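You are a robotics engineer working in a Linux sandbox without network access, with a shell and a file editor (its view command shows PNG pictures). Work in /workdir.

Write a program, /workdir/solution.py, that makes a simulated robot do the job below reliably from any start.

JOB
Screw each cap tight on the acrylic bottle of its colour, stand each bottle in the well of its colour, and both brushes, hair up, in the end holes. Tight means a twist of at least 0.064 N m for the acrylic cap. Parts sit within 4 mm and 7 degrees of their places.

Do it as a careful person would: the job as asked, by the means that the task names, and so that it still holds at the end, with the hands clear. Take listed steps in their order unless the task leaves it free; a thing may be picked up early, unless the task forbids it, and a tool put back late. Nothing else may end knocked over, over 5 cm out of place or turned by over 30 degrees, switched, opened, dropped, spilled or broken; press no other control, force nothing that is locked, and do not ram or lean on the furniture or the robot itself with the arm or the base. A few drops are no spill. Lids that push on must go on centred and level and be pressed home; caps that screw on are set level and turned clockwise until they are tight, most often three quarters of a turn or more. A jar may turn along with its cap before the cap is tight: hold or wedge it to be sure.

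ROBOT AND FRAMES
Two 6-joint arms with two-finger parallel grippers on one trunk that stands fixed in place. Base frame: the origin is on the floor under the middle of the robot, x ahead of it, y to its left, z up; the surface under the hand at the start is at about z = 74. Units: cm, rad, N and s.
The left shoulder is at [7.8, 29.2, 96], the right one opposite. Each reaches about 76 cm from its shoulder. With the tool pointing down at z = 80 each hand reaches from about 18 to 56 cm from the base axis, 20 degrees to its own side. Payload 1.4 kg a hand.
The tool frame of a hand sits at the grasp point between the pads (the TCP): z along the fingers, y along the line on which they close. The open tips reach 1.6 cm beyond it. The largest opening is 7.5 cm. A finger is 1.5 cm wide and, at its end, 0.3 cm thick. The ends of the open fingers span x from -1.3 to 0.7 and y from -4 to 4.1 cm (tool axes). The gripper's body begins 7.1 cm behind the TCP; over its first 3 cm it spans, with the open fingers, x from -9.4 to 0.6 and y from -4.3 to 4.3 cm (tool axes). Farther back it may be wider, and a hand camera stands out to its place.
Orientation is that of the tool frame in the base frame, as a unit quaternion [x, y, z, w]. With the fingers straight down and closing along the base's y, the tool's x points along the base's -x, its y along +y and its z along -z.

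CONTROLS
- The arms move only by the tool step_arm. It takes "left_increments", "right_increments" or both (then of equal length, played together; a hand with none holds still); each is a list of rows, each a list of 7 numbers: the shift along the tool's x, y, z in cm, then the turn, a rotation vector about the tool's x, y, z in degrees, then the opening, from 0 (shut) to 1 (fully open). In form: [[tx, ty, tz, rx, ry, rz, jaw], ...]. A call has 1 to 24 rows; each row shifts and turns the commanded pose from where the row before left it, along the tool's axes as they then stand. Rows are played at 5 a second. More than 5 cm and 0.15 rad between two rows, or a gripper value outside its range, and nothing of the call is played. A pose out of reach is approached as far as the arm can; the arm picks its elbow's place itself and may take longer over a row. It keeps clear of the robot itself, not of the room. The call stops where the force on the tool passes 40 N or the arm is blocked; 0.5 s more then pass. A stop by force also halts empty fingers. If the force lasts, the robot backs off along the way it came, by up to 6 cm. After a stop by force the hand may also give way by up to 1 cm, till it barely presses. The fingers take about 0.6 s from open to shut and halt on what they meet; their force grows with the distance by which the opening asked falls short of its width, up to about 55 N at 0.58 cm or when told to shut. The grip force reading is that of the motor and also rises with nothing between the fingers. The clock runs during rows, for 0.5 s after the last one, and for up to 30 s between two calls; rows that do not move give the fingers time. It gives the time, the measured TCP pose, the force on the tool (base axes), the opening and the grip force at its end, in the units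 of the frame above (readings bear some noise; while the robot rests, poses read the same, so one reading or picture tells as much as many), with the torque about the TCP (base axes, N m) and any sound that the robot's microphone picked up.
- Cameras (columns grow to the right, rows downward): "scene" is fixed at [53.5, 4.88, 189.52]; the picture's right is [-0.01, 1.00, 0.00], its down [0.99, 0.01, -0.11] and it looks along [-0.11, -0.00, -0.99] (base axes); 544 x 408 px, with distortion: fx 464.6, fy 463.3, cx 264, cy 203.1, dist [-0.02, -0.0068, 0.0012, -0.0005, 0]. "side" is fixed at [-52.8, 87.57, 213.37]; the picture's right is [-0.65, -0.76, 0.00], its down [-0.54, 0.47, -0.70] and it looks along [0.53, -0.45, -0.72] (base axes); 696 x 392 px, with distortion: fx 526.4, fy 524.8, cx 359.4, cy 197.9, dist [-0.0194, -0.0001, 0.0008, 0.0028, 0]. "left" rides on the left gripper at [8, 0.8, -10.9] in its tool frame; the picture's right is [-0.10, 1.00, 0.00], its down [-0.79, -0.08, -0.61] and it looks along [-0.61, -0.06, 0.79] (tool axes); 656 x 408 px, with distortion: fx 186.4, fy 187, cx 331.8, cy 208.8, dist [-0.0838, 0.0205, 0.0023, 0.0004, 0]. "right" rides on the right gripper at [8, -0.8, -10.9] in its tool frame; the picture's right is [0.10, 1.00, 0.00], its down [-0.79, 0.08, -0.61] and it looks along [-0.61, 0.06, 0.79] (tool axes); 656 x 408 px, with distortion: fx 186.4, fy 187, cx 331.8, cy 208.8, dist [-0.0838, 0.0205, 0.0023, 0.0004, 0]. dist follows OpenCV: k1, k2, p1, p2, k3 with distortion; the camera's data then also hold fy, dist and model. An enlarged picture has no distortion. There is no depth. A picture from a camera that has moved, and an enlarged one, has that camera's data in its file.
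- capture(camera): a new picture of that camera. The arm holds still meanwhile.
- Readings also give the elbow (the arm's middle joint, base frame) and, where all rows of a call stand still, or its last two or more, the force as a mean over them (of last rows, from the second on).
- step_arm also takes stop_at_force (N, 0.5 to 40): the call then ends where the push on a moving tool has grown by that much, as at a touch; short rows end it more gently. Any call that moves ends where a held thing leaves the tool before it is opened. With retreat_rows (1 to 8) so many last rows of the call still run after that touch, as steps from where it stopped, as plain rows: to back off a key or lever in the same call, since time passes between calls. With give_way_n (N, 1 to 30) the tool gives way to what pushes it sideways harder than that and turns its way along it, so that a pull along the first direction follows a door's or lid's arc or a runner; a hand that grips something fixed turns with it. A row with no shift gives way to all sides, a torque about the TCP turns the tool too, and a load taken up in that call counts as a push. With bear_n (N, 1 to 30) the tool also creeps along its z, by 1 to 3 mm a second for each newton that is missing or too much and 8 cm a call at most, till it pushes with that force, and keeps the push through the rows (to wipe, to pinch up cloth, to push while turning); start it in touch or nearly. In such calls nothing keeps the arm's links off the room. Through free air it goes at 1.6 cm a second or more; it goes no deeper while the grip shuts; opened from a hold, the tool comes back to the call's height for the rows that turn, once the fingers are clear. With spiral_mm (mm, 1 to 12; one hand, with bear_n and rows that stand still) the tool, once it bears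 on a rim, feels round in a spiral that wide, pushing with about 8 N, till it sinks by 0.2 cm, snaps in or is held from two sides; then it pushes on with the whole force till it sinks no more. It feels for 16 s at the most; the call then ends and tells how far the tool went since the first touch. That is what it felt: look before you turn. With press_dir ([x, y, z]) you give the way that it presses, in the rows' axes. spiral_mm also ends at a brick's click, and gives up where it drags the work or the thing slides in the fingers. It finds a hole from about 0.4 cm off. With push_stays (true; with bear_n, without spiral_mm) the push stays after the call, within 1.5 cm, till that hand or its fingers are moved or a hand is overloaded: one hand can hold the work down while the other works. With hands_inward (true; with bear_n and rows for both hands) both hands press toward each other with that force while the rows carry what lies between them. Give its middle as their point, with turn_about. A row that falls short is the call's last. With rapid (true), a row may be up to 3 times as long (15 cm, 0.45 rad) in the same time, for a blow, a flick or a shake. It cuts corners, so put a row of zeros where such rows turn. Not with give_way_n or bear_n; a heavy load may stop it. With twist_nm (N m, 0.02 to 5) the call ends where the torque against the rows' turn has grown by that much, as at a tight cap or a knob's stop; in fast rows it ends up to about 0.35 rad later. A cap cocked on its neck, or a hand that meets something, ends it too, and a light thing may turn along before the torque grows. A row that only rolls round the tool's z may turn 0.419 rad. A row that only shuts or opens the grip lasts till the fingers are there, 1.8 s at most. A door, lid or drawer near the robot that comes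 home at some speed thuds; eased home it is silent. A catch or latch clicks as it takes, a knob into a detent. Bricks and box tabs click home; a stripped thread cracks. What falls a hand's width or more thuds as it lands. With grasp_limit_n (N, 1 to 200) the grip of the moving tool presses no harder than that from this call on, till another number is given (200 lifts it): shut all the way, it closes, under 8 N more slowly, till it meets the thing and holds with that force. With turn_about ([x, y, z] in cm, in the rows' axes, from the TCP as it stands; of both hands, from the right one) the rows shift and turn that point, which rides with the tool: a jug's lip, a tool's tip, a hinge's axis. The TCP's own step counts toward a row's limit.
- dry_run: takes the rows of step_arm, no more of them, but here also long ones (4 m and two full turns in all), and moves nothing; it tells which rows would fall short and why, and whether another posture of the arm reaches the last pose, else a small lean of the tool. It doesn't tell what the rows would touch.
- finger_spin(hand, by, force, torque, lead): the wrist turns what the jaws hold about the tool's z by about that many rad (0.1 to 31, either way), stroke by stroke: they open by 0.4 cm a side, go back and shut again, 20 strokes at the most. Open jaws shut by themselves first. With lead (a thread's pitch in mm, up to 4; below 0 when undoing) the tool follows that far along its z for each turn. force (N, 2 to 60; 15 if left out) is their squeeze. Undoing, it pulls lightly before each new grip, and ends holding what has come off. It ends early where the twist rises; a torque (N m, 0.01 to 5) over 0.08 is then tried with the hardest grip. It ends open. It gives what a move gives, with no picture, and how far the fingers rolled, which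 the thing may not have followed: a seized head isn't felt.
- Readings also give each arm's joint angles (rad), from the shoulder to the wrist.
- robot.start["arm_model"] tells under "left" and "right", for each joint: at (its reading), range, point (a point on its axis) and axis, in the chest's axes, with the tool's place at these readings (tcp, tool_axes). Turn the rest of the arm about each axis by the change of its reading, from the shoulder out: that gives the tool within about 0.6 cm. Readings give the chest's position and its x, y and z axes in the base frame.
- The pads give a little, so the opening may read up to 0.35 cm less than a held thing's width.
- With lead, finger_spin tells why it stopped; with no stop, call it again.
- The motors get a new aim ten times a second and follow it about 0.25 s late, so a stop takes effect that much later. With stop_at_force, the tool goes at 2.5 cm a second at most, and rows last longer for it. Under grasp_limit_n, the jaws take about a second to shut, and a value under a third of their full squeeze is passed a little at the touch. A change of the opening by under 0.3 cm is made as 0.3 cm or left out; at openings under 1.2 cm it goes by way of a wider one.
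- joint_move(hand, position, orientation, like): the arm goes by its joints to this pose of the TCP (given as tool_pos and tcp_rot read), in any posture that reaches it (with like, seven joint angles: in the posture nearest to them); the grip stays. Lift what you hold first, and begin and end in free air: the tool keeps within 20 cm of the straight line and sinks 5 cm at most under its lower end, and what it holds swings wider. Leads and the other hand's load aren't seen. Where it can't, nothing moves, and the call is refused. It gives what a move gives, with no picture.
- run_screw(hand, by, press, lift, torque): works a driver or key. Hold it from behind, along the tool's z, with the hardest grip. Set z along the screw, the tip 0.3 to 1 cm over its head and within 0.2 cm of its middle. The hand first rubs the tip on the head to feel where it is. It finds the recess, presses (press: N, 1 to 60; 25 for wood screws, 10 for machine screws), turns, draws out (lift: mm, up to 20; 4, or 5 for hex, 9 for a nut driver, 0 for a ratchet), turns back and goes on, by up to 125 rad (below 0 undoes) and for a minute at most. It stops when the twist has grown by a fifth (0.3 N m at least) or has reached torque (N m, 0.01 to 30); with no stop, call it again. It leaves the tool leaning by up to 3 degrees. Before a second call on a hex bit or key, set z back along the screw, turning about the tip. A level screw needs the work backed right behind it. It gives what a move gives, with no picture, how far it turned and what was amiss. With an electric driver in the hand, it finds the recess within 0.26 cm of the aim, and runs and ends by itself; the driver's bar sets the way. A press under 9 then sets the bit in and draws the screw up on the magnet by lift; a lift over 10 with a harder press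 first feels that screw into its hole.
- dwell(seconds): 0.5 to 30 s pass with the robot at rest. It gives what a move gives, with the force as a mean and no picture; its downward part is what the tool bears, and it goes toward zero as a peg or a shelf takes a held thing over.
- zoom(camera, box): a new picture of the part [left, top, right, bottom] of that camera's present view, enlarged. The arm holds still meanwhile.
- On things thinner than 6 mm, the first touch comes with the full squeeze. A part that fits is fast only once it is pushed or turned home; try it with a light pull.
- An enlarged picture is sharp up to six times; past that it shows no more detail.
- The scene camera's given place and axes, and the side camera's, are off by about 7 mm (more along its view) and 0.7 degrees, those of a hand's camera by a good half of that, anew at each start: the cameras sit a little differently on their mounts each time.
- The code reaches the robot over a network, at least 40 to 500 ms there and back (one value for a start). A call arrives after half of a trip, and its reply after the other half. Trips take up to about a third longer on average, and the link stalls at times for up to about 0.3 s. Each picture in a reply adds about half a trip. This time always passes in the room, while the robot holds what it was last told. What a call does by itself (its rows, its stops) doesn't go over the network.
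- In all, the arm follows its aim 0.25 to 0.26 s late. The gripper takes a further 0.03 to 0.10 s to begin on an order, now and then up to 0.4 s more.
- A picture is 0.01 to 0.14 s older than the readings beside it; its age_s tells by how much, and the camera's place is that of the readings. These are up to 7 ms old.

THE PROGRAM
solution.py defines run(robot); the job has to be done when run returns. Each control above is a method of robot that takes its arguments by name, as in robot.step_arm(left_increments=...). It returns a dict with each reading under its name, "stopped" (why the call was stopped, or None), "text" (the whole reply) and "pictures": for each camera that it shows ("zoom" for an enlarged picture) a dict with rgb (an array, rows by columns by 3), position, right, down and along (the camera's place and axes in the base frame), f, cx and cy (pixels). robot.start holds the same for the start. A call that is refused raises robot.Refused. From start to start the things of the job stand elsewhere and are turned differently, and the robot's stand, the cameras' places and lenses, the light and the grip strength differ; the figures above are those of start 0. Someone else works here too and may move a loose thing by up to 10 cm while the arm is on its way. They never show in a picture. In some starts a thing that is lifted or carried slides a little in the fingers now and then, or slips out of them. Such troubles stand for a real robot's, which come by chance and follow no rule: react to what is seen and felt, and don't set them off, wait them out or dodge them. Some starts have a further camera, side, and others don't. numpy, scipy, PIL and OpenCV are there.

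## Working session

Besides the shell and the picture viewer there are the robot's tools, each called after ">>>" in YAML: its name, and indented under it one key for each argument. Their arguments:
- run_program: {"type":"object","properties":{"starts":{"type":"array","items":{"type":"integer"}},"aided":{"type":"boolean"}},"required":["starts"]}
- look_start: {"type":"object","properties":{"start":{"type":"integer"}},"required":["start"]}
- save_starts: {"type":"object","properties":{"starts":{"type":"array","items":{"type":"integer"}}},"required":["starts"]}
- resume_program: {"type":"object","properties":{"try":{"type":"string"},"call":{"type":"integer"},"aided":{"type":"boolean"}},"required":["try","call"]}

Start 0 reads:
t: 0.0
left_tool_pos: [27.62, 19.07, 102.02]
left_tcp_rot: [0.005, 1.0, 0.001, 0.005]
left_ft_force: [0.1, -0.6, 0.2]
left_moment: [0.0, -0.01, 0.0]
left_finger_gap: 7.5
left_gripper_force: 0.0
left_joint angles: [0.403, 0.044, 0.0, 1.621, 1.471, 1.576, 0.391]
left_elbow: [8.91, 28.79, 122.41]
right_tool_pos: [26.67, -6.47, 97.89]
right_tcp_rot: [-0.005, 1.0, 0.002, 0.003]
right_ft_force: [0.3, -1.5, 0.4]
right_moment: [-0.02, 0.02, 0.01]
right_finger_gap: 7.5
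right_gripper_force: 0.0
right_joint angles: [0.756, 0.267, 0.0, 1.525, 1.34, 1.573, 0.745]
right_elbow: [12.49, -23.8, 121.5]
chest position: [0.01, -0.0, 96.0]
chest axes: [[1.0, 0.0, 0.0], [0.0, 1.0, 0.0], [0.0, 0.0, 1.0]]
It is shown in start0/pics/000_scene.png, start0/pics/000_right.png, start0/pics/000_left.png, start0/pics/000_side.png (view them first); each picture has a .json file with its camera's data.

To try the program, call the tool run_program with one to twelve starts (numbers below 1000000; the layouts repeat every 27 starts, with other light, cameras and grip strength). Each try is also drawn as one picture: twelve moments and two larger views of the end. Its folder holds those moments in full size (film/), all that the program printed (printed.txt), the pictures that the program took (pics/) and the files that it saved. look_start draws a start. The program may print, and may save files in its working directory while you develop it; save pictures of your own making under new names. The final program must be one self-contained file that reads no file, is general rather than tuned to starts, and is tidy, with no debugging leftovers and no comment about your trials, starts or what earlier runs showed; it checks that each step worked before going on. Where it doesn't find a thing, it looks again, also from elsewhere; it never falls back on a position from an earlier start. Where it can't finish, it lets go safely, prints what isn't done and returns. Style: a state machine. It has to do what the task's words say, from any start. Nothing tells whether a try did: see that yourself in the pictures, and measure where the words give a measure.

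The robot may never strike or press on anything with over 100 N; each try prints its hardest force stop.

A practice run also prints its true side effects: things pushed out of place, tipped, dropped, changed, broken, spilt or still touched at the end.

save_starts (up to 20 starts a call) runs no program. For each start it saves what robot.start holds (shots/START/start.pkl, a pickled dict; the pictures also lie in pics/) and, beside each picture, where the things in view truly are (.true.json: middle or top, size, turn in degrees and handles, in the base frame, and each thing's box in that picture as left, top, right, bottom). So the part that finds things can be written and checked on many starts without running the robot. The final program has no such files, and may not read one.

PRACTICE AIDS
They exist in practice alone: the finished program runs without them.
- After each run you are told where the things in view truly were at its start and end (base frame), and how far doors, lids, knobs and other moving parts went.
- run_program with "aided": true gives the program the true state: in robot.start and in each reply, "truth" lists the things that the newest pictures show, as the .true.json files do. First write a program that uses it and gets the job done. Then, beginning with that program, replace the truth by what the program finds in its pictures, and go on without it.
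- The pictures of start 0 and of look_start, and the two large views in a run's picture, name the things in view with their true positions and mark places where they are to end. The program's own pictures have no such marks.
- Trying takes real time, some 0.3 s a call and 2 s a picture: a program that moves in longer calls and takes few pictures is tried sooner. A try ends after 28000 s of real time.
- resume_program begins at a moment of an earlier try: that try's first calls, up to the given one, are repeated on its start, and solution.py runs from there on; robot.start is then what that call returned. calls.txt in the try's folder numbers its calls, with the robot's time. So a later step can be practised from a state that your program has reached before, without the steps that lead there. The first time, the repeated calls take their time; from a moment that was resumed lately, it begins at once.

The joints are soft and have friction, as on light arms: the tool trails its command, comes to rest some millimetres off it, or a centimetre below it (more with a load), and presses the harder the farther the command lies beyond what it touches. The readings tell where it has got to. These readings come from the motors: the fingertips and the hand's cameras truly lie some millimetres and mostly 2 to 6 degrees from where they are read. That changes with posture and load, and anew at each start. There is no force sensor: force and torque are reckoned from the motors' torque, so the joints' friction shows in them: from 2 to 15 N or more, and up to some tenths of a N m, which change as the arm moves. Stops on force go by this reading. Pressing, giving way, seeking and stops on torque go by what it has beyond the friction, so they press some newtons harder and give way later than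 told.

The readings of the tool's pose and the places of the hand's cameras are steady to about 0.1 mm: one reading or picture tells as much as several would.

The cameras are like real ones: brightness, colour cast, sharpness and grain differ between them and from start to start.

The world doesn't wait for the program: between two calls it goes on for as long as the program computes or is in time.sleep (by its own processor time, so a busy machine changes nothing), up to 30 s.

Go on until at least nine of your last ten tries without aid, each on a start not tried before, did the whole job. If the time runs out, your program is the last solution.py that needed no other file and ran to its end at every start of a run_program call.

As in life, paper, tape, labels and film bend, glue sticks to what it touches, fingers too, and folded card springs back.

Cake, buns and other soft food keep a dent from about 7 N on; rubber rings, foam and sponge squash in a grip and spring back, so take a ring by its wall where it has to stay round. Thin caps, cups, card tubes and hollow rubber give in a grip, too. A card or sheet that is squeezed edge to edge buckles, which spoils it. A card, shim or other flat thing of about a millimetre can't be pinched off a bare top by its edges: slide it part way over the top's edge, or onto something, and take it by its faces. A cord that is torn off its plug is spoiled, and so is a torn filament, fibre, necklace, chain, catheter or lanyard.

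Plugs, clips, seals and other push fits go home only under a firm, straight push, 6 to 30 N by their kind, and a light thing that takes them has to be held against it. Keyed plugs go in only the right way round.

```bash
cd /workdir; ls -laR . | head -50; for f in start0/pics/*.json; do echo $f; cat $f; echo; done; nproc; free -g; python3 --version
```

```text
.:
total 16
drwxr-xr-x  4 agent agent 4096 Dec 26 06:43 .
drwxr-xr-x 22 root  root  4096 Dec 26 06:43 ..
drwxr-xr-x  2 agent agent 4096 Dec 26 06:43 pics
drwxr-xr-x  3 agent agent 4096 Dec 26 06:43 start0

./pics:
total 8
drwxr-xr-x 2 agent agent 4096 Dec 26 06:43 .
drwxr-xr-x 4 agent agent 4096 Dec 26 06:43 ..

./start0:
total 12
drwxr-xr-x 3 agent agent 4096 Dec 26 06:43 .
drwxr-xr-x 4 agent agent 4096 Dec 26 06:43 ..
drwxr-xr-x 2 agent agent 4096 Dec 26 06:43 pics

./start0/pics:
total 1404
drwxr-xr-x 2 agent agent   4096 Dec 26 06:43 .
drwxr-xr-x 3 agent agent   4096 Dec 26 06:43 ..
-rw-r--r-- 1 agent agent    275 Jan  1  1970 000_left.json
-rw-r--r-- 1 agent agent 350961 Jan  1  1970 000_left.png
-rw-r--r-- 1 agent agent    271 Jan  1  1970 000_right.json
-rw-r--r-- 1 agent agent 364311 Jan  1  1970 000_right.png
-rw-r--r-- 1 agent agent    268 Jan  1  1970 000_scene.json
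-rw-r--r-- 1 agent agent 356110 Jan  1  1970 000_scene.png
-rw-r--r-- 1 agent agent    274 Jan  1  1970 000_side.json
-rw-r--r-- 1 agent agent 335979 Jan  1  1970 000_side.png
start0/pics/000_left.json
{"position": [19.45, 20.01, 112.82], "right": [0.1105, 0.9938, 0.0031], "down": [0.7812, -0.0889, 0.6178], "along": [0.6144, -0.0658, -0.7862], "f": 186.4, "cx": 331.8, "cy": 208.8, "fy": 187.0, "dist": [-0.0838, 0.0205, 0.0023, 0.0004, 0], "model": "radial", "age_s": 0.023}
start0/pics/000_right.json
{"position": [18.55, -7.38, 108.81], "right": [-0.1046, 0.9945, 0.0036], "down": [0.7821, 0.08, 0.618], "along": [0.6143, 0.0675, -0.7862], "f": 186.4, "cx": 331.8, "cy": 208.8, "fy": 187.0, "dist": [-0.0838, 0.0205, 0.0023, 0.0004, 0], "model": "radial", "age_s": 0.024}
start0/pics/000_scene.json
{"position": [53.5, 4.88, 189.52], "right": [-0.0122, 0.9999, 0.0], "down": [0.994, 0.0121, -0.109], "along": [-0.109, -0.0013, -0.994], "f": 464.6, "cx": 264.0, "cy": 203.1, "fy": 463.3, "dist": [-0.02, -0.0068, 0.0012, -0.0005, 0], "model": "radial", "age_s": 0.066}
start0/pics/000_side.json
{"position": [-52.8, 87.57, 213.37], "right": [-0.6514, -0.7587, 0.0], "down": [-0.5448, 0.4677, -0.696], "along": [0.5281, -0.4534, -0.718], "f": 526.4, "cx": 359.4, "cy": 197.9, "fy": 524.8, "dist": [-0.0194, -0.0001, 0.0008, 0.0028, 0], "model": "radial", "age_s": 0.113}
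2
               total        used        free      shared  buff/cache   available
Mem:               3           0           3           0           0           3
Swap:              0           0           0
Python 3.13.15
```

View /workdir/start0/pics/000_scene.png

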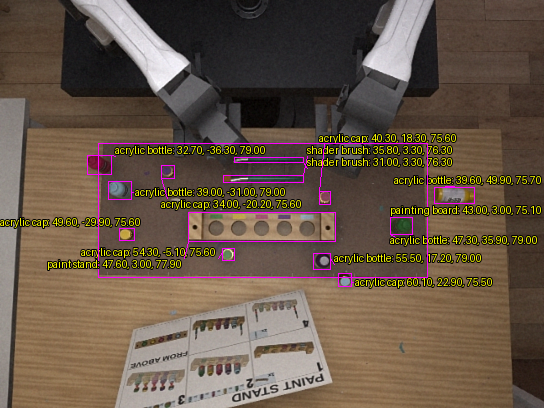

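View /workdir/start0/pics/000_right.png

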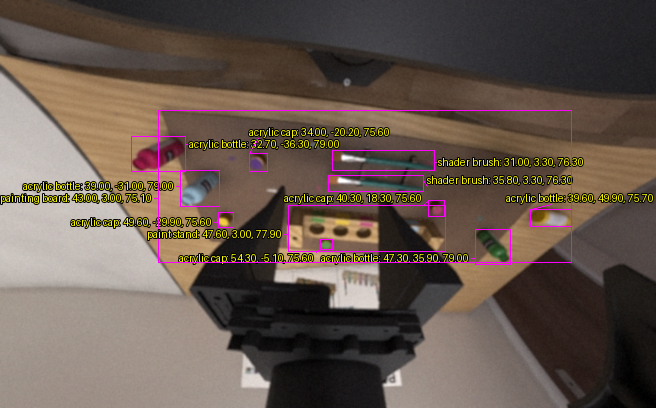

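View /workdir/start0/pics/000_left.png

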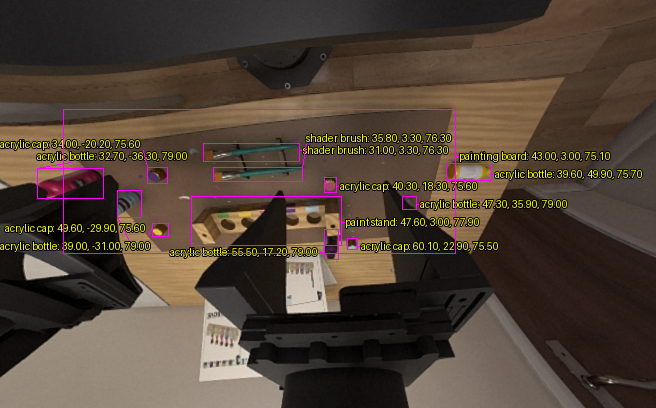

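View /workdir/start0/pics/000_side.png

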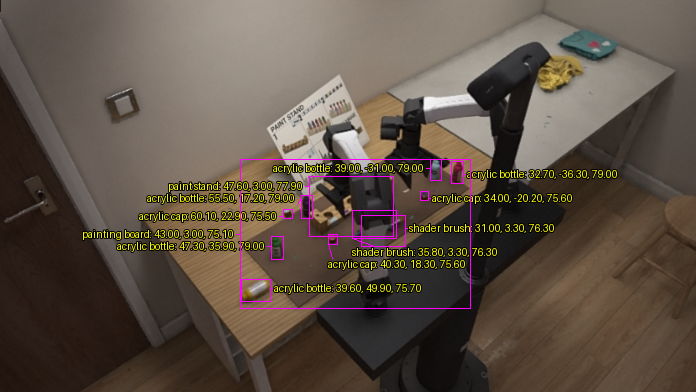

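>>> save_starts:
  starts: [0,1,2,3,4,5,6,7,8,9,10,11,12,13,14,15,16,17,18,19]

```text
shots/0: start.pkl, pics/000_scene.true.json, pics/000_right.true.json, pics/000_left.true.json, pics/000_side.true.json
shots/1: start.pkl, pics/000_scene.true.json, pics/000_right.true.json, pics/000_left.true.json, pics/000_side.true.json
shots/2: start.pkl, pics/000_scene.true.json, pics/000_right.true.json, pics/000_left.true.json, pics/000_side.true.json
shots/3: start.pkl, pics/000_scene.true.json, pics/000_right.true.json, pics/000_left.true.json, pics/000_side.true.json
shots/4: start.pkl, pics/000_scene.true.json, pics/000_right.true.json, pics/000_left.true.json, pics/000_side.true.json
shots/5: start.pkl, pics/000_scene.true.json, pics/000_right.true.json, pics/000_left.true.json, pics/000_side.true.json
shots/6: start.pkl, pics/000_scene.true.json, pics/000_right.true.json, pics/000_left.true.json, pics/000_side.true.json
shots/7: start.pkl, pics/000_scene.true.json, pics/000_right.true.json, pics/000_left.true.json, pics/000_side.true.json
shots/8: start.pkl, pics/000_scene.true.json, pics/000_right.true.json, pics/000_left.true.json, pics/000_side.true.json
shots/9: start.pkl, pics/000_scene.true.json, pics/000_right.true.json, pics/000_left.true.json, pics/000_side.true.json
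shots/10: start.pkl, pics/000_scene.true.json, pics/000_right.true.json, pics/000_left.true.json, pics/000_side.true.json
shots/11: start.pkl, pics/000_scene.true.json, pics/000_right.true.json, pics/000_left.true.json, pics/000_side.true.json
shots/12: start.pkl, pics/000_scene.true.json, pics/000_right.true.json, pics/000_left.true.json, pics/000_side.true.json
shots/13: start.pkl, pics/000_scene.true.json, pics/000_right.true.json, pics/000_left.true.json, pics/000_side.true.json
shots/14: start.pkl, pics/000_scene.true.json, pics/000_right.true.json, pics/000_left.true.json, pics/000_side.true.json
shots/15: start.pkl, pics/000_scene.true.json, pics/000_right.true.json, pics/000_left.true.json, pics/000_side.true.json
shots/16: start.pkl, pics/000_scene.true.json, pics/000_right.true.json, pics/000_left.true.json, pics/000_side.true.json
shots/17: start.pkl, pics/000_scene.true.json, pics/000_right.true.json, pics/000_left.true.json, pics/000_side.true.json
shots/18: start.pkl, pics/000_scene.true.json, pics/000_right.true.json, pics/000_left.true.json, pics/000_side.true.json
shots/19: start.pkl, pics/000_scene.true.json, pics/000_right.true.json, pics/000_left.true.json, pics/000_side.true.json
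```

>>> look_start:
  start: 1

```text
t: 0.0
left_tool_pos: [32.14, 23.22, 102.36]
left_tcp_rot: [0.004, 1.0, 0.001, 0.004]
left_ft_force: [-0.7, 0.9, -1.4]
left_moment: [0.02, -0.01, -0.01]
left_finger_gap: 7.5
left_gripper_force: 0.1
left_joint angles: [0.222, 0.162, 0.0, 1.475, 1.497, 1.574, 0.213]
left_elbow: [12.11, 28.59, 122.1]
right_tool_pos: [26.83, -5.54, 97.9]
right_tcp_rot: [-0.004, 1.0, 0.002, 0.002]
right_ft_force: [-0.7, -0.8, 0.5]
right_moment: [0.02, 0.01, -0.02]
right_finger_gap: 7.5
right_gripper_force: 0.2
right_joint angles: [0.77, 0.3, 0.0, 1.484, 1.353, 1.571, 0.763]
right_elbow: [12.99, -23.2, 121.2]
chest position: [0.0, -0.01, 95.99]
chest axes: [[1.0, 0.0004, 0.0], [-0.0004, 1.0, 0.0], [0.0, 0.0, 1.0]]
pictures: runs/002_start1/pics/000_scene.png, runs/002_start1/pics/000_right.png, runs/002_start1/pics/000_left.png, runs/002_start1/pics/000_side.png
```

```bash
cd /workdir; ls shots/0 shots/0/pics; cat shots/0/pics/000_scene.true.json; echo; python3 -c "
import pickle
d=pickle.load(open('shots/0/start.pkl','rb'))
for k,v in d.items():
    if k=='pictures':
        for c,p in v.items(): print(c,{a:(b.shape if hasattr(b,'shape') and b.size>10 else b) for a,b in p.items()})
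    else: print(k,repr(v))
"; pip list 2>/dev/null
```

```text
shots/0:
pics
start.pkl

shots/0/pics:
000_left.json
000_left.png
000_left.true.json
000_right.json
000_right.png
000_right.true.json
000_scene.json
000_scene.png
000_scene.true.json
000_side.json
000_side.png
000_side.true.json
{"time_s": 0.0, "things": [{"name": "acrylic bottle", "centre": [39.0, -31.0, 79.0], "size": [3.5, 3.5, 8.8], "yaw": 178.0, "tilt": 0, "foot_top_z": [74.6, 83.4], "box": [108, 181, 131, 199]}, {"name": "acrylic bottle", "centre": [55.5, 17.2, 79.0], "size": [3.5, 3.5, 8.8], "yaw": -157.0, "tilt": 0, "foot_top_z": [74.6, 83.4], "box": [313, 253, 330, 269]}, {"name": "acrylic bottle", "centre": [32.7, -36.3, 79.0], "size": [3.5, 3.5, 8.8], "yaw": 143.0, "tilt": 0, "foot_top_z": [74.6, 83.4], "box": [87, 155, 111, 174]}, {"name": "acrylic bottle", "centre": [39.6, 49.9, 75.7], "size": [3.5, 3.5, 8.8], "yaw": 176.0, "tilt": 90, "foot_top_z": [73.5, 77.8], "box": [434, 187, 474, 203]}, {"name": "acrylic bottle", "centre": [47.3, 35.9, 79.0], "size": [3.5, 3.5, 8.8], "yaw": 0.0, "tilt": 0, "foot_top_z": [74.6, 83.4], "box": [390, 217, 412, 234]}, {"name": "shader brush", "centre": [31.0, 3.3, 76.3], "size": [1.1, 1.8, 19.5], "yaw": -1.0, "tilt": 90, "foot_top_z": [75.4, 77.1], "box": [234, 157, 303, 162]}, {"name": "shader brush", "centre": [35.8, 3.3, 76.3], "size": [1.1, 1.8, 19.5], "yaw": -1.0, "tilt": 90, "foot_top_z": [75.4, 77.1], "box": [223, 175, 303, 182]}, {"name": "acrylic cap", "centre": [60.1, 22.9, 75.5], "size": [2.8, 2.8, 2.1], "yaw": 9.0, "tilt": 22, "foot_top_z": [73.9, 77.0], "box": [338, 273, 351, 286]}, {"name": "acrylic cap", "centre": [34.0, -20.2, 75.6], "size": [2.8, 2.8, 2.1], "yaw": 165.0, "tilt": 0, "foot_top_z": [74.6, 76.7], "box": [161, 165, 174, 178]}, {"name":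 "acrylic cap", "centre": [40.3, 18.3, 75.6], "size": [2.8, 2.8, 2.1], "yaw": 125.0, "tilt": 0, "foot_top_z": [74.6, 76.7], "box": [319, 191, 330, 204]}, {"name": "acrylic cap", "centre": [49.6, -29.9, 75.6], "size": [2.8, 2.8, 2.1], "yaw": 10.0, "tilt": 0, "foot_top_z": [74.6, 76.7], "box": [119, 228, 134, 240]}, {"name": "acrylic cap", "centre": [54.3, -5.1, 75.6], "size": [2.8, 2.8, 2.1], "yaw": -61.0, "tilt": 0, "foot_top_z": [74.6, 76.7], "box": [222, 248, 234, 260]}, {"name": "painting board", "centre": [43.0, 3.0, 75.1], "size": [80.0, 33.0, 2.3], "yaw": -90.0, "tilt": 0, "foot_top_z": [74.0, 76.3], "box": [98, 143, 427, 277]}, {"name": "paint stand", "centre": [47.6, 3.0, 77.9], "size": [33.6, 6.4, 6.6], "yaw": -90.0, "tilt": 0, "foot_top_z": [74.6, 81.2], "box": [188, 212, 335, 241]}]}
stopped None
text 't: 0.0\nleft_tool_pos: [27.62, 19.07, 102.02]\nleft_tcp_rot: [0.005, 1.0, 0.001, 0.005]\nleft_ft_force: [0.1, -0.6, 0.2]\nleft_moment: [0.0, -0.01, 0.0]\nleft_finger_gap: 7.5\nleft_gripper_force: 0.0\nleft_joint angles: [0.403, 0.044, 0.0, 1.621, 1.471, 1.576, 0.391]\nleft_elbow: [8.91, 28.79, 122.41]\nright_tool_pos: [26.67, -6.47, 97.89]\nright_tcp_rot: [-0.005, 1.0, 0.002, 0.003]\nright_ft_force: [0.3, -1.5, 0.4]\nright_moment: [-0.02, 0.02, 0.01]\nright_finger_gap: 7.5\nright_gripper_force: 0.0\nright_joint angles: [0.756, 0.267, 0.0, 1.525, 1.34, 1.573, 0.745]\nright_elbow: [12.49, -23.8, 121.5]\nchest position: [0.01, -0.0, 96.0]\nchest axes: [[1.0, 0.0, 0.0], [0.0, 1.0, 0.0], [0.0, 0.0, 1.0]]'
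t 0.0
left_tool_pos [27.62, 19.07, 102.02]
left_tcp_rot [0.005, 1.0, 0.001, 0.005]
left_ft_force [0.1, -0.6, 0.2]
left_moment [0.0, -0.01, 0.0]
left_finger_gap 7.5
left_gripper_force 0.0
left_joint angles [0.403, 0.044, 0.0, 1.621, 1.471, 1.576, 0.391]
left_elbow [8.91, 28.79, 122.41]
right_tool_pos [26.67, -6.47, 97.89]
right_tcp_rot [-0.005, 1.0, 0.002, 0.003]
right_ft_force [0.3, -1.5, 0.4]
right_moment [-0.02, 0.02, 0.01]
right_finger_gap 7.5
right_gripper_force 0.0
right_joint angles [0.756, 0.267, 0.0, 1.525, 1.34, 1.573, 0.745]
right_elbow [12.49, -23.8, 121.5]
chest position [0.01, -0.0, 96.0]
chest axes [[1.0, 0.0, 0.0], [0.0, 1.0, 0.0], [0.0, 0.0, 1.0]]
scene {'position': array([ 53.5 ,   4.88, 189.52]), 'right': array([-0.0122,  0.9999,  0.    ]), 'down': array([ 0.994 ,  0.0121, -0.109 ]), 'along': array([-0.109 , -0.0013, -0.994 ]), 'f': 464.6, 'cx': 264.0, 'cy': 203.1, 'fy': 463.3, 'dist': array([-0.02  , -0.0068,  0.0012, -0.0005,  0.    ]), 'model': 'radial', 'age_s': 0.066, 'rgb': (408, 544, 3)}
right {'position': array([ 18.55,  -7.38, 108.81]), 'right': array([-0.1046,  0.9945,  0.0036]), 'down': array([0.7821, 0.08  , 0.618 ]), 'along': array([ 0.6143,  0.0675, -0.7862]), 'f': 186.4, 'cx': 331.8, 'cy': 208.8, 'fy': 187.0, 'dist': array([-0.0838,  0.0205,  0.0023,  0.0004,  0.    ]), 'model': 'radial', 'age_s': 0.024, 'rgb': (408, 656, 3)}
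left {'position': array([ 19.45,  20.01, 112.82]), 'right': array([0.1105, 0.9938, 0.0031]), 'down': array([ 0.7812, -0.0889,  0.6178]), 'along': array([ 0.6144, -0.0658, -0.7862]), 'f': 186.4, 'cx': 331.8, 'cy': 208.8, 'fy': 187.0, 'dist': array([-0.0838,  0.0205,  0.0023,  0.0004,  0.    ]), 'model': 'radial', 'age_s': 0.023, 'rgb': (408, 656, 3)}
side {'position': array([-52.8 ,  87.57, 213.37]), 'right': array([-0.6514, -0.7587,  0.    ]), 'down': array([-0.5448,  0.4677, -0.696 ]), 'along': array([ 0.5281, -0.4534, -0.718 ]), 'f': 526.4, 'cx': 359.4, 'cy': 197.9, 'fy': 524.8, 'dist': array([-0.0194, -0.0001,  0.0008,  0.0028,  0.    ]), 'model': 'radial', 'age_s': 0.113, 'rgb': (392, 696, 3)}
arm_model {'left': {'at': [0.4023, 0.04276, 0.0, 1.62089, 1.47114, 1.57603, 0.39165], 'range': [[-2.58309, 3.01942], [-1.53589, 2.05949], [0.0, 0.0], [0.03491, 3.05433], [-1.53589, 1.53589], [0.03491, 3.10669], [-2.05949, 2.05949]], 'point': [[6.0, 30.0, -4.09], [7.84, 29.21, 0.0], [7.84, 29.21, 0.0], [8.88, 28.77, 26.38], [31.84, 19.0, 30.08], [35.52, 17.44, 22.7], [31.91, 18.99, 19.15]], 'axis': [[0.0, 0.0, -1.0], [0.3916, 0.9201, 0.0], [0.0, 0.0, 0.0], [0.3916, 0.9201, 0.0], [0.3916, 0.9201, 0.0], [0.9201, -0.3916, 0.0068], [-0.0083, -0.0022, 1.0]], 'slides': [False, False, False, False, False, False, False], 'tcp': [27.62, 19.07, 6.01], 'tool_axes': [[-0.9999, 0.0106, -0.0083], [0.0106, 0.9999, 0.0022], [0.0083, 0.0022, -1.0]]}, 'right': {'at': [0.75573, 0.26721, 0.0, 1.52524, 1.34094, 1.57289, 0.74595], 'range': [[-2.58309, 3.01942], [-1.53589, 2.05949], [0.0, 0.0], [0.03491, 3.05433], [-1.53589, 1.53589], [0.03491, 3.10669], [-2.05949, 2.05949]], 'point': [[6.0, -30.0, -4.09], [7.45, -28.63, 0.0], [7.45, -28.63, 0.0], [12.53, -23.84, 25.46], [30.88, -6.55, 25.93], [33.8,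 -3.8, 18.56], [30.95, -6.49, 15.0]], 'axis': [[0.0, 0.0, 1.0], [-0.6859, 0.7277, 0.0], [0.0, 0.0, 0.0], [-0.6859, 0.7277, 0.0], [-0.6859, 0.7277, 0.0], [-0.7277, -0.6858, -0.0083], [0.0075, 0.0042, -1.0]], 'slides': [False, False, False, False, False, False, False], 'tcp': [26.65, -6.48, 1.87], 'tool_axes': [[-0.9999, -0.0099, -0.0076], [-0.0099, 0.9999, 0.0041], [0.0075, 0.0042, -1.0]]}}
```

>>> save_starts:
  starts: [20,21,22,23,24,25,26,27,28,29,30,31,32,33,34,35,36,37,38,39]

```text
shots/20: start.pkl, pics/000_scene.true.json, pics/000_right.true.json, pics/000_left.true.json, pics/000_side.true.json
shots/21: start.pkl, pics/000_scene.true.json, pics/000_right.true.json, pics/000_left.true.json, pics/000_side.true.json
shots/22: start.pkl, pics/000_scene.true.json, pics/000_right.true.json, pics/000_left.true.json, pics/000_side.true.json
shots/23: start.pkl, pics/000_scene.true.json, pics/000_right.true.json, pics/000_left.true.json, pics/000_side.true.json
shots/24: start.pkl, pics/000_scene.true.json, pics/000_right.true.json, pics/000_left.true.json, pics/000_side.true.json
shots/25: start.pkl, pics/000_scene.true.json, pics/000_right.true.json, pics/000_left.true.json, pics/000_side.true.json
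shots/26: start.pkl, pics/000_scene.true.json, pics/000_right.true.json, pics/000_left.true.json, pics/000_side.true.json
shots/27: start.pkl, pics/000_scene.true.json, pics/000_right.true.json, pics/000_left.true.json, pics/000_side.true.json
shots/28: start.pkl, pics/000_scene.true.json, pics/000_right.true.json, pics/000_left.true.json, pics/000_side.true.json
shots/29: start.pkl, pics/000_scene.true.json, pics/000_right.true.json, pics/000_left.true.json, pics/000_side.true.json
shots/30: start.pkl, pics/000_scene.true.json, pics/000_right.true.json, pics/000_left.true.json, pics/000_side.true.json
shots/31: start.pkl, pics/000_scene.true.json, pics/000_right.true.json, pics/000_left.true.json, pics/000_side.true.json
shots/32: start.pkl, pics/000_scene.true.json, pics/000_right.true.json, pics/000_left.true.json, pics/000_side.true.json
shots/33: start.pkl, pics/000_scene.true.json, pics/000_right.true.json, pics/000_left.true.json, pics/000_side.true.json
shots/34: start.pkl, pics/000_scene.true.json, pics/000_right.true.json, pics/000_left.true.json, pics/000_side.true.json
shots/35: start.pkl, pics/000_scene.true.json, pics/000_right.true.json, pics/000_left.true.json, pics/000_side.true.json
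shots/36: start.pkl, pics/000_scene.true.json, pics/000_right.true.json, pics/000_left.true.json, pics/000_side.true.json
shots/37: start.pkl, pics/000_scene.true.json, pics/000_right.true.json, pics/000_left.true.json, pics/000_side.true.json
shots/38: start.pkl, pics/000_scene.true.json, pics/000_right.true.json, pics/000_left.true.json, pics/000_side.true.json
shots/39: start.pkl, pics/000_scene.true.json, pics/000_right.true.json, pics/000_left.true.json, pics/000_side.true.json
```

```bash
cd /workdir; mkdir -p dev view; cat > dev/mont.py <<'E'
import pickle,cv2,numpy as np,sys
def load(s): return pickle.load(open(f'/workdir/shots/{s}/start.pkl','rb'))
if __name__=='__main__':
    for k in range(3):
        ims=[]
        for s in range(k*9,k*9+9):
            im=load(s)['pictures']['scene']['rgb'][:,:,::-1].copy()
            im=cv2.resize(im,(544,408))
            cv2.putText(im,str(s),(5,25),0,0.9,(0,255,255),2)
            ims.append(im)
        m=np.vstack([np.hstack(ims[i*3:i*3+3]) for i in range(3)])
        cv2.imwrite(f'view/mont{k}.png',m)
E
python3 dev/mont.py; python3 - <<'E'
import sys; sys.path.insert(0,'/workdir/dev')
from mont import *
for s in range(40):
    d=load(s); print(s,{c:(p['rgb'].shape[:2],p['f']) for c,p in d['pictures'].items()}, d['pictures']['scene']['position'])
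E
python3 -c "import numpy,scipy,cv2,PIL;print(numpy.__version__,scipy.__version__,cv2.__version__,PIL.__version__)"; python3 -c "import matplotlib"; python3 -c "import torch"; python3 -c "import sklearn"; which gcc
```

```text
0 {'scene': ((408, 544), 464.6), 'right': ((408, 656), 186.4), 'left': ((408, 656), 186.4), 'side': ((392, 696), 526.4)} [ 53.5    4.88 189.52]
1 {'scene': ((408, 544), 505.2), 'right': ((408, 656), 186.4), 'left': ((408, 656), 186.4), 'side': ((392, 696), 526.4)} [ 50.63  10.02 182.46]
2 {'scene': ((408, 544), 442.9), 'right': ((408, 656), 186.4), 'left': ((408, 656), 186.4), 'side': ((392, 696), 392.1)} [ 13.89 -20.98 174.98]
3 {'scene': ((408, 544), 496.1), 'right': ((408, 656), 186.4), 'left': ((408, 656), 186.4), 'side': ((392, 696), 526.4)} [ 58.07  -5.65 183.92]
4 {'scene': ((408, 544), 310.6), 'right': ((408, 656), 186.4), 'left': ((408, 656), 186.4), 'side': ((392, 696), 449.9)} [ 11.31   2.66 179.29]
5 {'scene': ((408, 544), 476.4), 'right': ((408, 656), 186.4), 'left': ((408, 656), 186.4), 'side': ((392, 696), 461.1)} [ 70.93   8.46 175.38]
6 {'scene': ((408, 544), 553.5), 'right': ((408, 656), 186.4), 'left': ((408, 656), 186.4), 'side': ((392, 696), 436.1)} [-11.88  45.06 207.36]
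7 {'scene': ((408, 544), 473.3), 'right': ((408, 656), 186.4), 'left': ((408, 656), 186.4), 'side': ((392, 696), 374.4)} [ 21.28 -27.22 171.73]
8 {'scene': ((408, 544), 553.5), 'right': ((408, 656), 186.4), 'left': ((408, 656), 186.4), 'side': ((392, 696), 385.1)} [  2.25  33.48 212.14]
9 {'scene': ((408, 544), 361.0), 'right': ((408, 656), 186.4), 'left': ((408, 656), 186.4), 'side': ((392, 696), 526.4)} [ 20.75  34.35 178.6 ]
10 {'scene': ((408, 544), 522.7), 'right': ((408, 656), 186.4), 'left': ((408, 656), 186.4), 'side': ((392, 696), 373.8)} [ 68.2    6.87 180.93]
11 {'scene': ((408, 544), 399.6), 'right': ((408, 656), 186.4), 'left': ((408, 656), 186.4), 'side': ((392, 696), 408.2)} [ 65.18   1.38 189.03]
12 {'scene': ((408, 544), 553.5), 'right': ((408, 656), 186.4), 'left': ((408, 656), 186.4), 'side': ((392, 696), 485.0)} [ 17.02   4.49 218.27]
13 {'scene': ((408, 544), 416.8), 'right': ((408, 656), 186.4), 'left': ((408, 656), 186.4), 'side': ((392, 696), 373.2)} [ 68.2   12.08 179.08]
14 {'scene': ((408, 544), 483.8), 'right': ((408, 656), 186.4), 'left': ((408, 656), 186.4), 'side': ((392, 696), 413.3)} [  9.93  15.14 223.06]
15 {'scene': ((408, 544), 512.7), 'right': ((408, 656), 186.4), 'left': ((408, 656), 186.4), 'side': ((392, 696), 406.8)} [ 73.15 -10.6  179.88]
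16 {'scene': ((408, 544), 426.4), 'right': ((408, 656), 186.4), 'left': ((408, 656), 186.4), 'side': ((392, 696), 526.4)} [ 16.9   12.32 188.5 ]
17 {'scene': ((408, 544), 515.0), 'right': ((408, 656), 186.4), 'left': ((408, 656), 186.4), 'side': ((392, 696), 447.1)} [ 11.8   35.82 210.88]
18 {'scene': ((408, 544), 487.2), 'right': ((408, 656), 186.4), 'left': ((408, 656), 186.4), 'side': ((392, 696), 398.7)} [ 73.43 -14.06 178.55]
19 {'scene': ((408, 544), 464.2), 'right': ((408, 656), 186.4), 'left': ((408, 656), 186.4), 'side': ((392, 696), 512.1)} [ 17.81 -10.86 184.64]
20 {'scene': ((408, 544), 437.9), 'right': ((408, 656), 186.4), 'left': ((408, 656), 186.4), 'side': ((392, 696), 460.7)} [ 17.87 -24.8  180.25]
21 {'scene': ((408, 544), 486.4), 'right': ((408, 656), 186.4), 'left': ((408, 656), 186.4), 'side': ((392, 696), 526.4)} [ 56.44  -1.13 192.49]
22 {'scene': ((408, 544), 553.5), 'right': ((408, 656), 186.4), 'left': ((408, 656), 186.4), 'side': ((392, 696), 526.3)} [ 24.36  -1.27 222.76]
23 {'scene': ((408, 544), 373.9), 'right': ((408, 656), 186.4), 'left': ((408, 656), 186.4), 'side': ((392, 696), 512.0)} [ 17.24 -37.61 178.56]
24 {'scene': ((408, 544), 488.6), 'right': ((408, 656), 186.4), 'left': ((408, 656), 186.4), 'side': ((392, 696), 360.0)} [ -0.94  -8.62 179.74]
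25 {'scene': ((408, 544), 482.1), 'right': ((408, 656), 186.4), 'left': ((408, 656), 186.4), 'side': ((392, 696), 526.4)} [ 60.11 -58.12 147.05]
26 {'scene': ((408, 544), 417.2), 'right': ((408, 656), 186.4), 'left': ((408, 656), 186.4), 'side': ((392, 696), 508.1)} [ 51.08 -20.55 178.71]
27 {'scene': ((408, 544), 359.4), 'right': ((408, 656), 186.4), 'left': ((408, 656), 186.4), 'side': ((392, 696), 457.7)} [ 54.83  -7.37 188.19]
28 {'scene': ((408, 544), 548.3), 'right': ((408, 656), 186.4), 'left': ((408, 656), 186.4), 'side': ((392, 696), 486.7)} [  5.77 -22.93 212.06]
29 {'scene': ((408, 544), 365.4), 'right': ((408, 656), 186.4), 'left': ((408, 656), 186.4), 'side': ((392, 696), 526.4)} [ 57.77 -17.21 176.13]
30 {'scene': ((408, 544), 409.4), 'right': ((408, 656), 186.4), 'left': ((408, 656), 186.4), 'side': ((392, 696), 480.0)} [ 64.77  10.18 182.48]
31 {'scene': ((408, 544), 468.5), 'right': ((408, 656), 186.4), 'left': ((408, 656), 186.4), 'side': ((392, 696), 403.4)} [  4.7   4.6 177.6]
32 {'scene': ((408, 544), 476.2), 'right': ((408, 656), 186.4), 'left': ((408, 656), 186.4), 'side': ((392, 696), 526.4)} [ 67.18   4.26 177.46]
33 {'scene': ((408, 544), 423.7), 'right': ((408, 656), 186.4), 'left': ((408, 656), 186.4), 'side': ((392, 696), 455.9)} [ 66.41  61.46 163.08]
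34 {'scene': ((408, 544), 452.1), 'right': ((408, 656), 186.4), 'left': ((408, 656), 186.4), 'side': ((392, 696), 526.4)} [ 12.93  -5.38 179.36]
35 {'scene': ((408, 544), 408.3), 'right': ((408, 656), 186.4), 'left': ((408, 656), 186.4), 'side': ((392, 696), 382.8)} [ 16.56   9.38 182.97]
36 {'scene': ((408, 544), 434.4), 'right': ((408, 656), 186.4), 'left': ((408, 656), 186.4), 'side': ((392, 696), 403.3)} [  7.04  24.04 176.72]
37 {'scene': ((408, 544), 428.4), 'right': ((408, 656), 186.4), 'left': ((408, 656), 186.4), 'side': ((392, 696), 526.4)} [ 20.83 -13.28 181.47]
38 {'scene': ((408, 544), 353.2), 'right': ((408, 656), 186.4), 'left': ((408, 656), 186.4), 'side': ((392, 696), 526.4)} [ 28.11  19.29 187.49]
39 {'scene': ((408, 544), 339.3), 'right': ((408, 656), 186.4), 'left': ((408, 656), 186.4), 'side': ((392, 696), 456.1)} [ 28.91  -1.48 185.1 ]
2.3.5 1.16.1 4.12.0 12.3.0Traceback (most recent call last):
  File "<string>", line 1, in <module>
    import matplotlib
ModuleNotFoundError: No module named 'matplotlib'
Traceback (most recent call last):
  File "<string>", line 1, in <module>
    import torch
ModuleNotFoundError: No module named 'torch'
Traceback (most recent call last):
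  File "<string>", line 1, in <module>
    import sklearn
ModuleNotFoundError: No module named 'sklearn'
which: no gcc in (/usr/local/sbin:/usr/local/bin:/usr/sbin:/usr/bin:/sbin:/bin)
```

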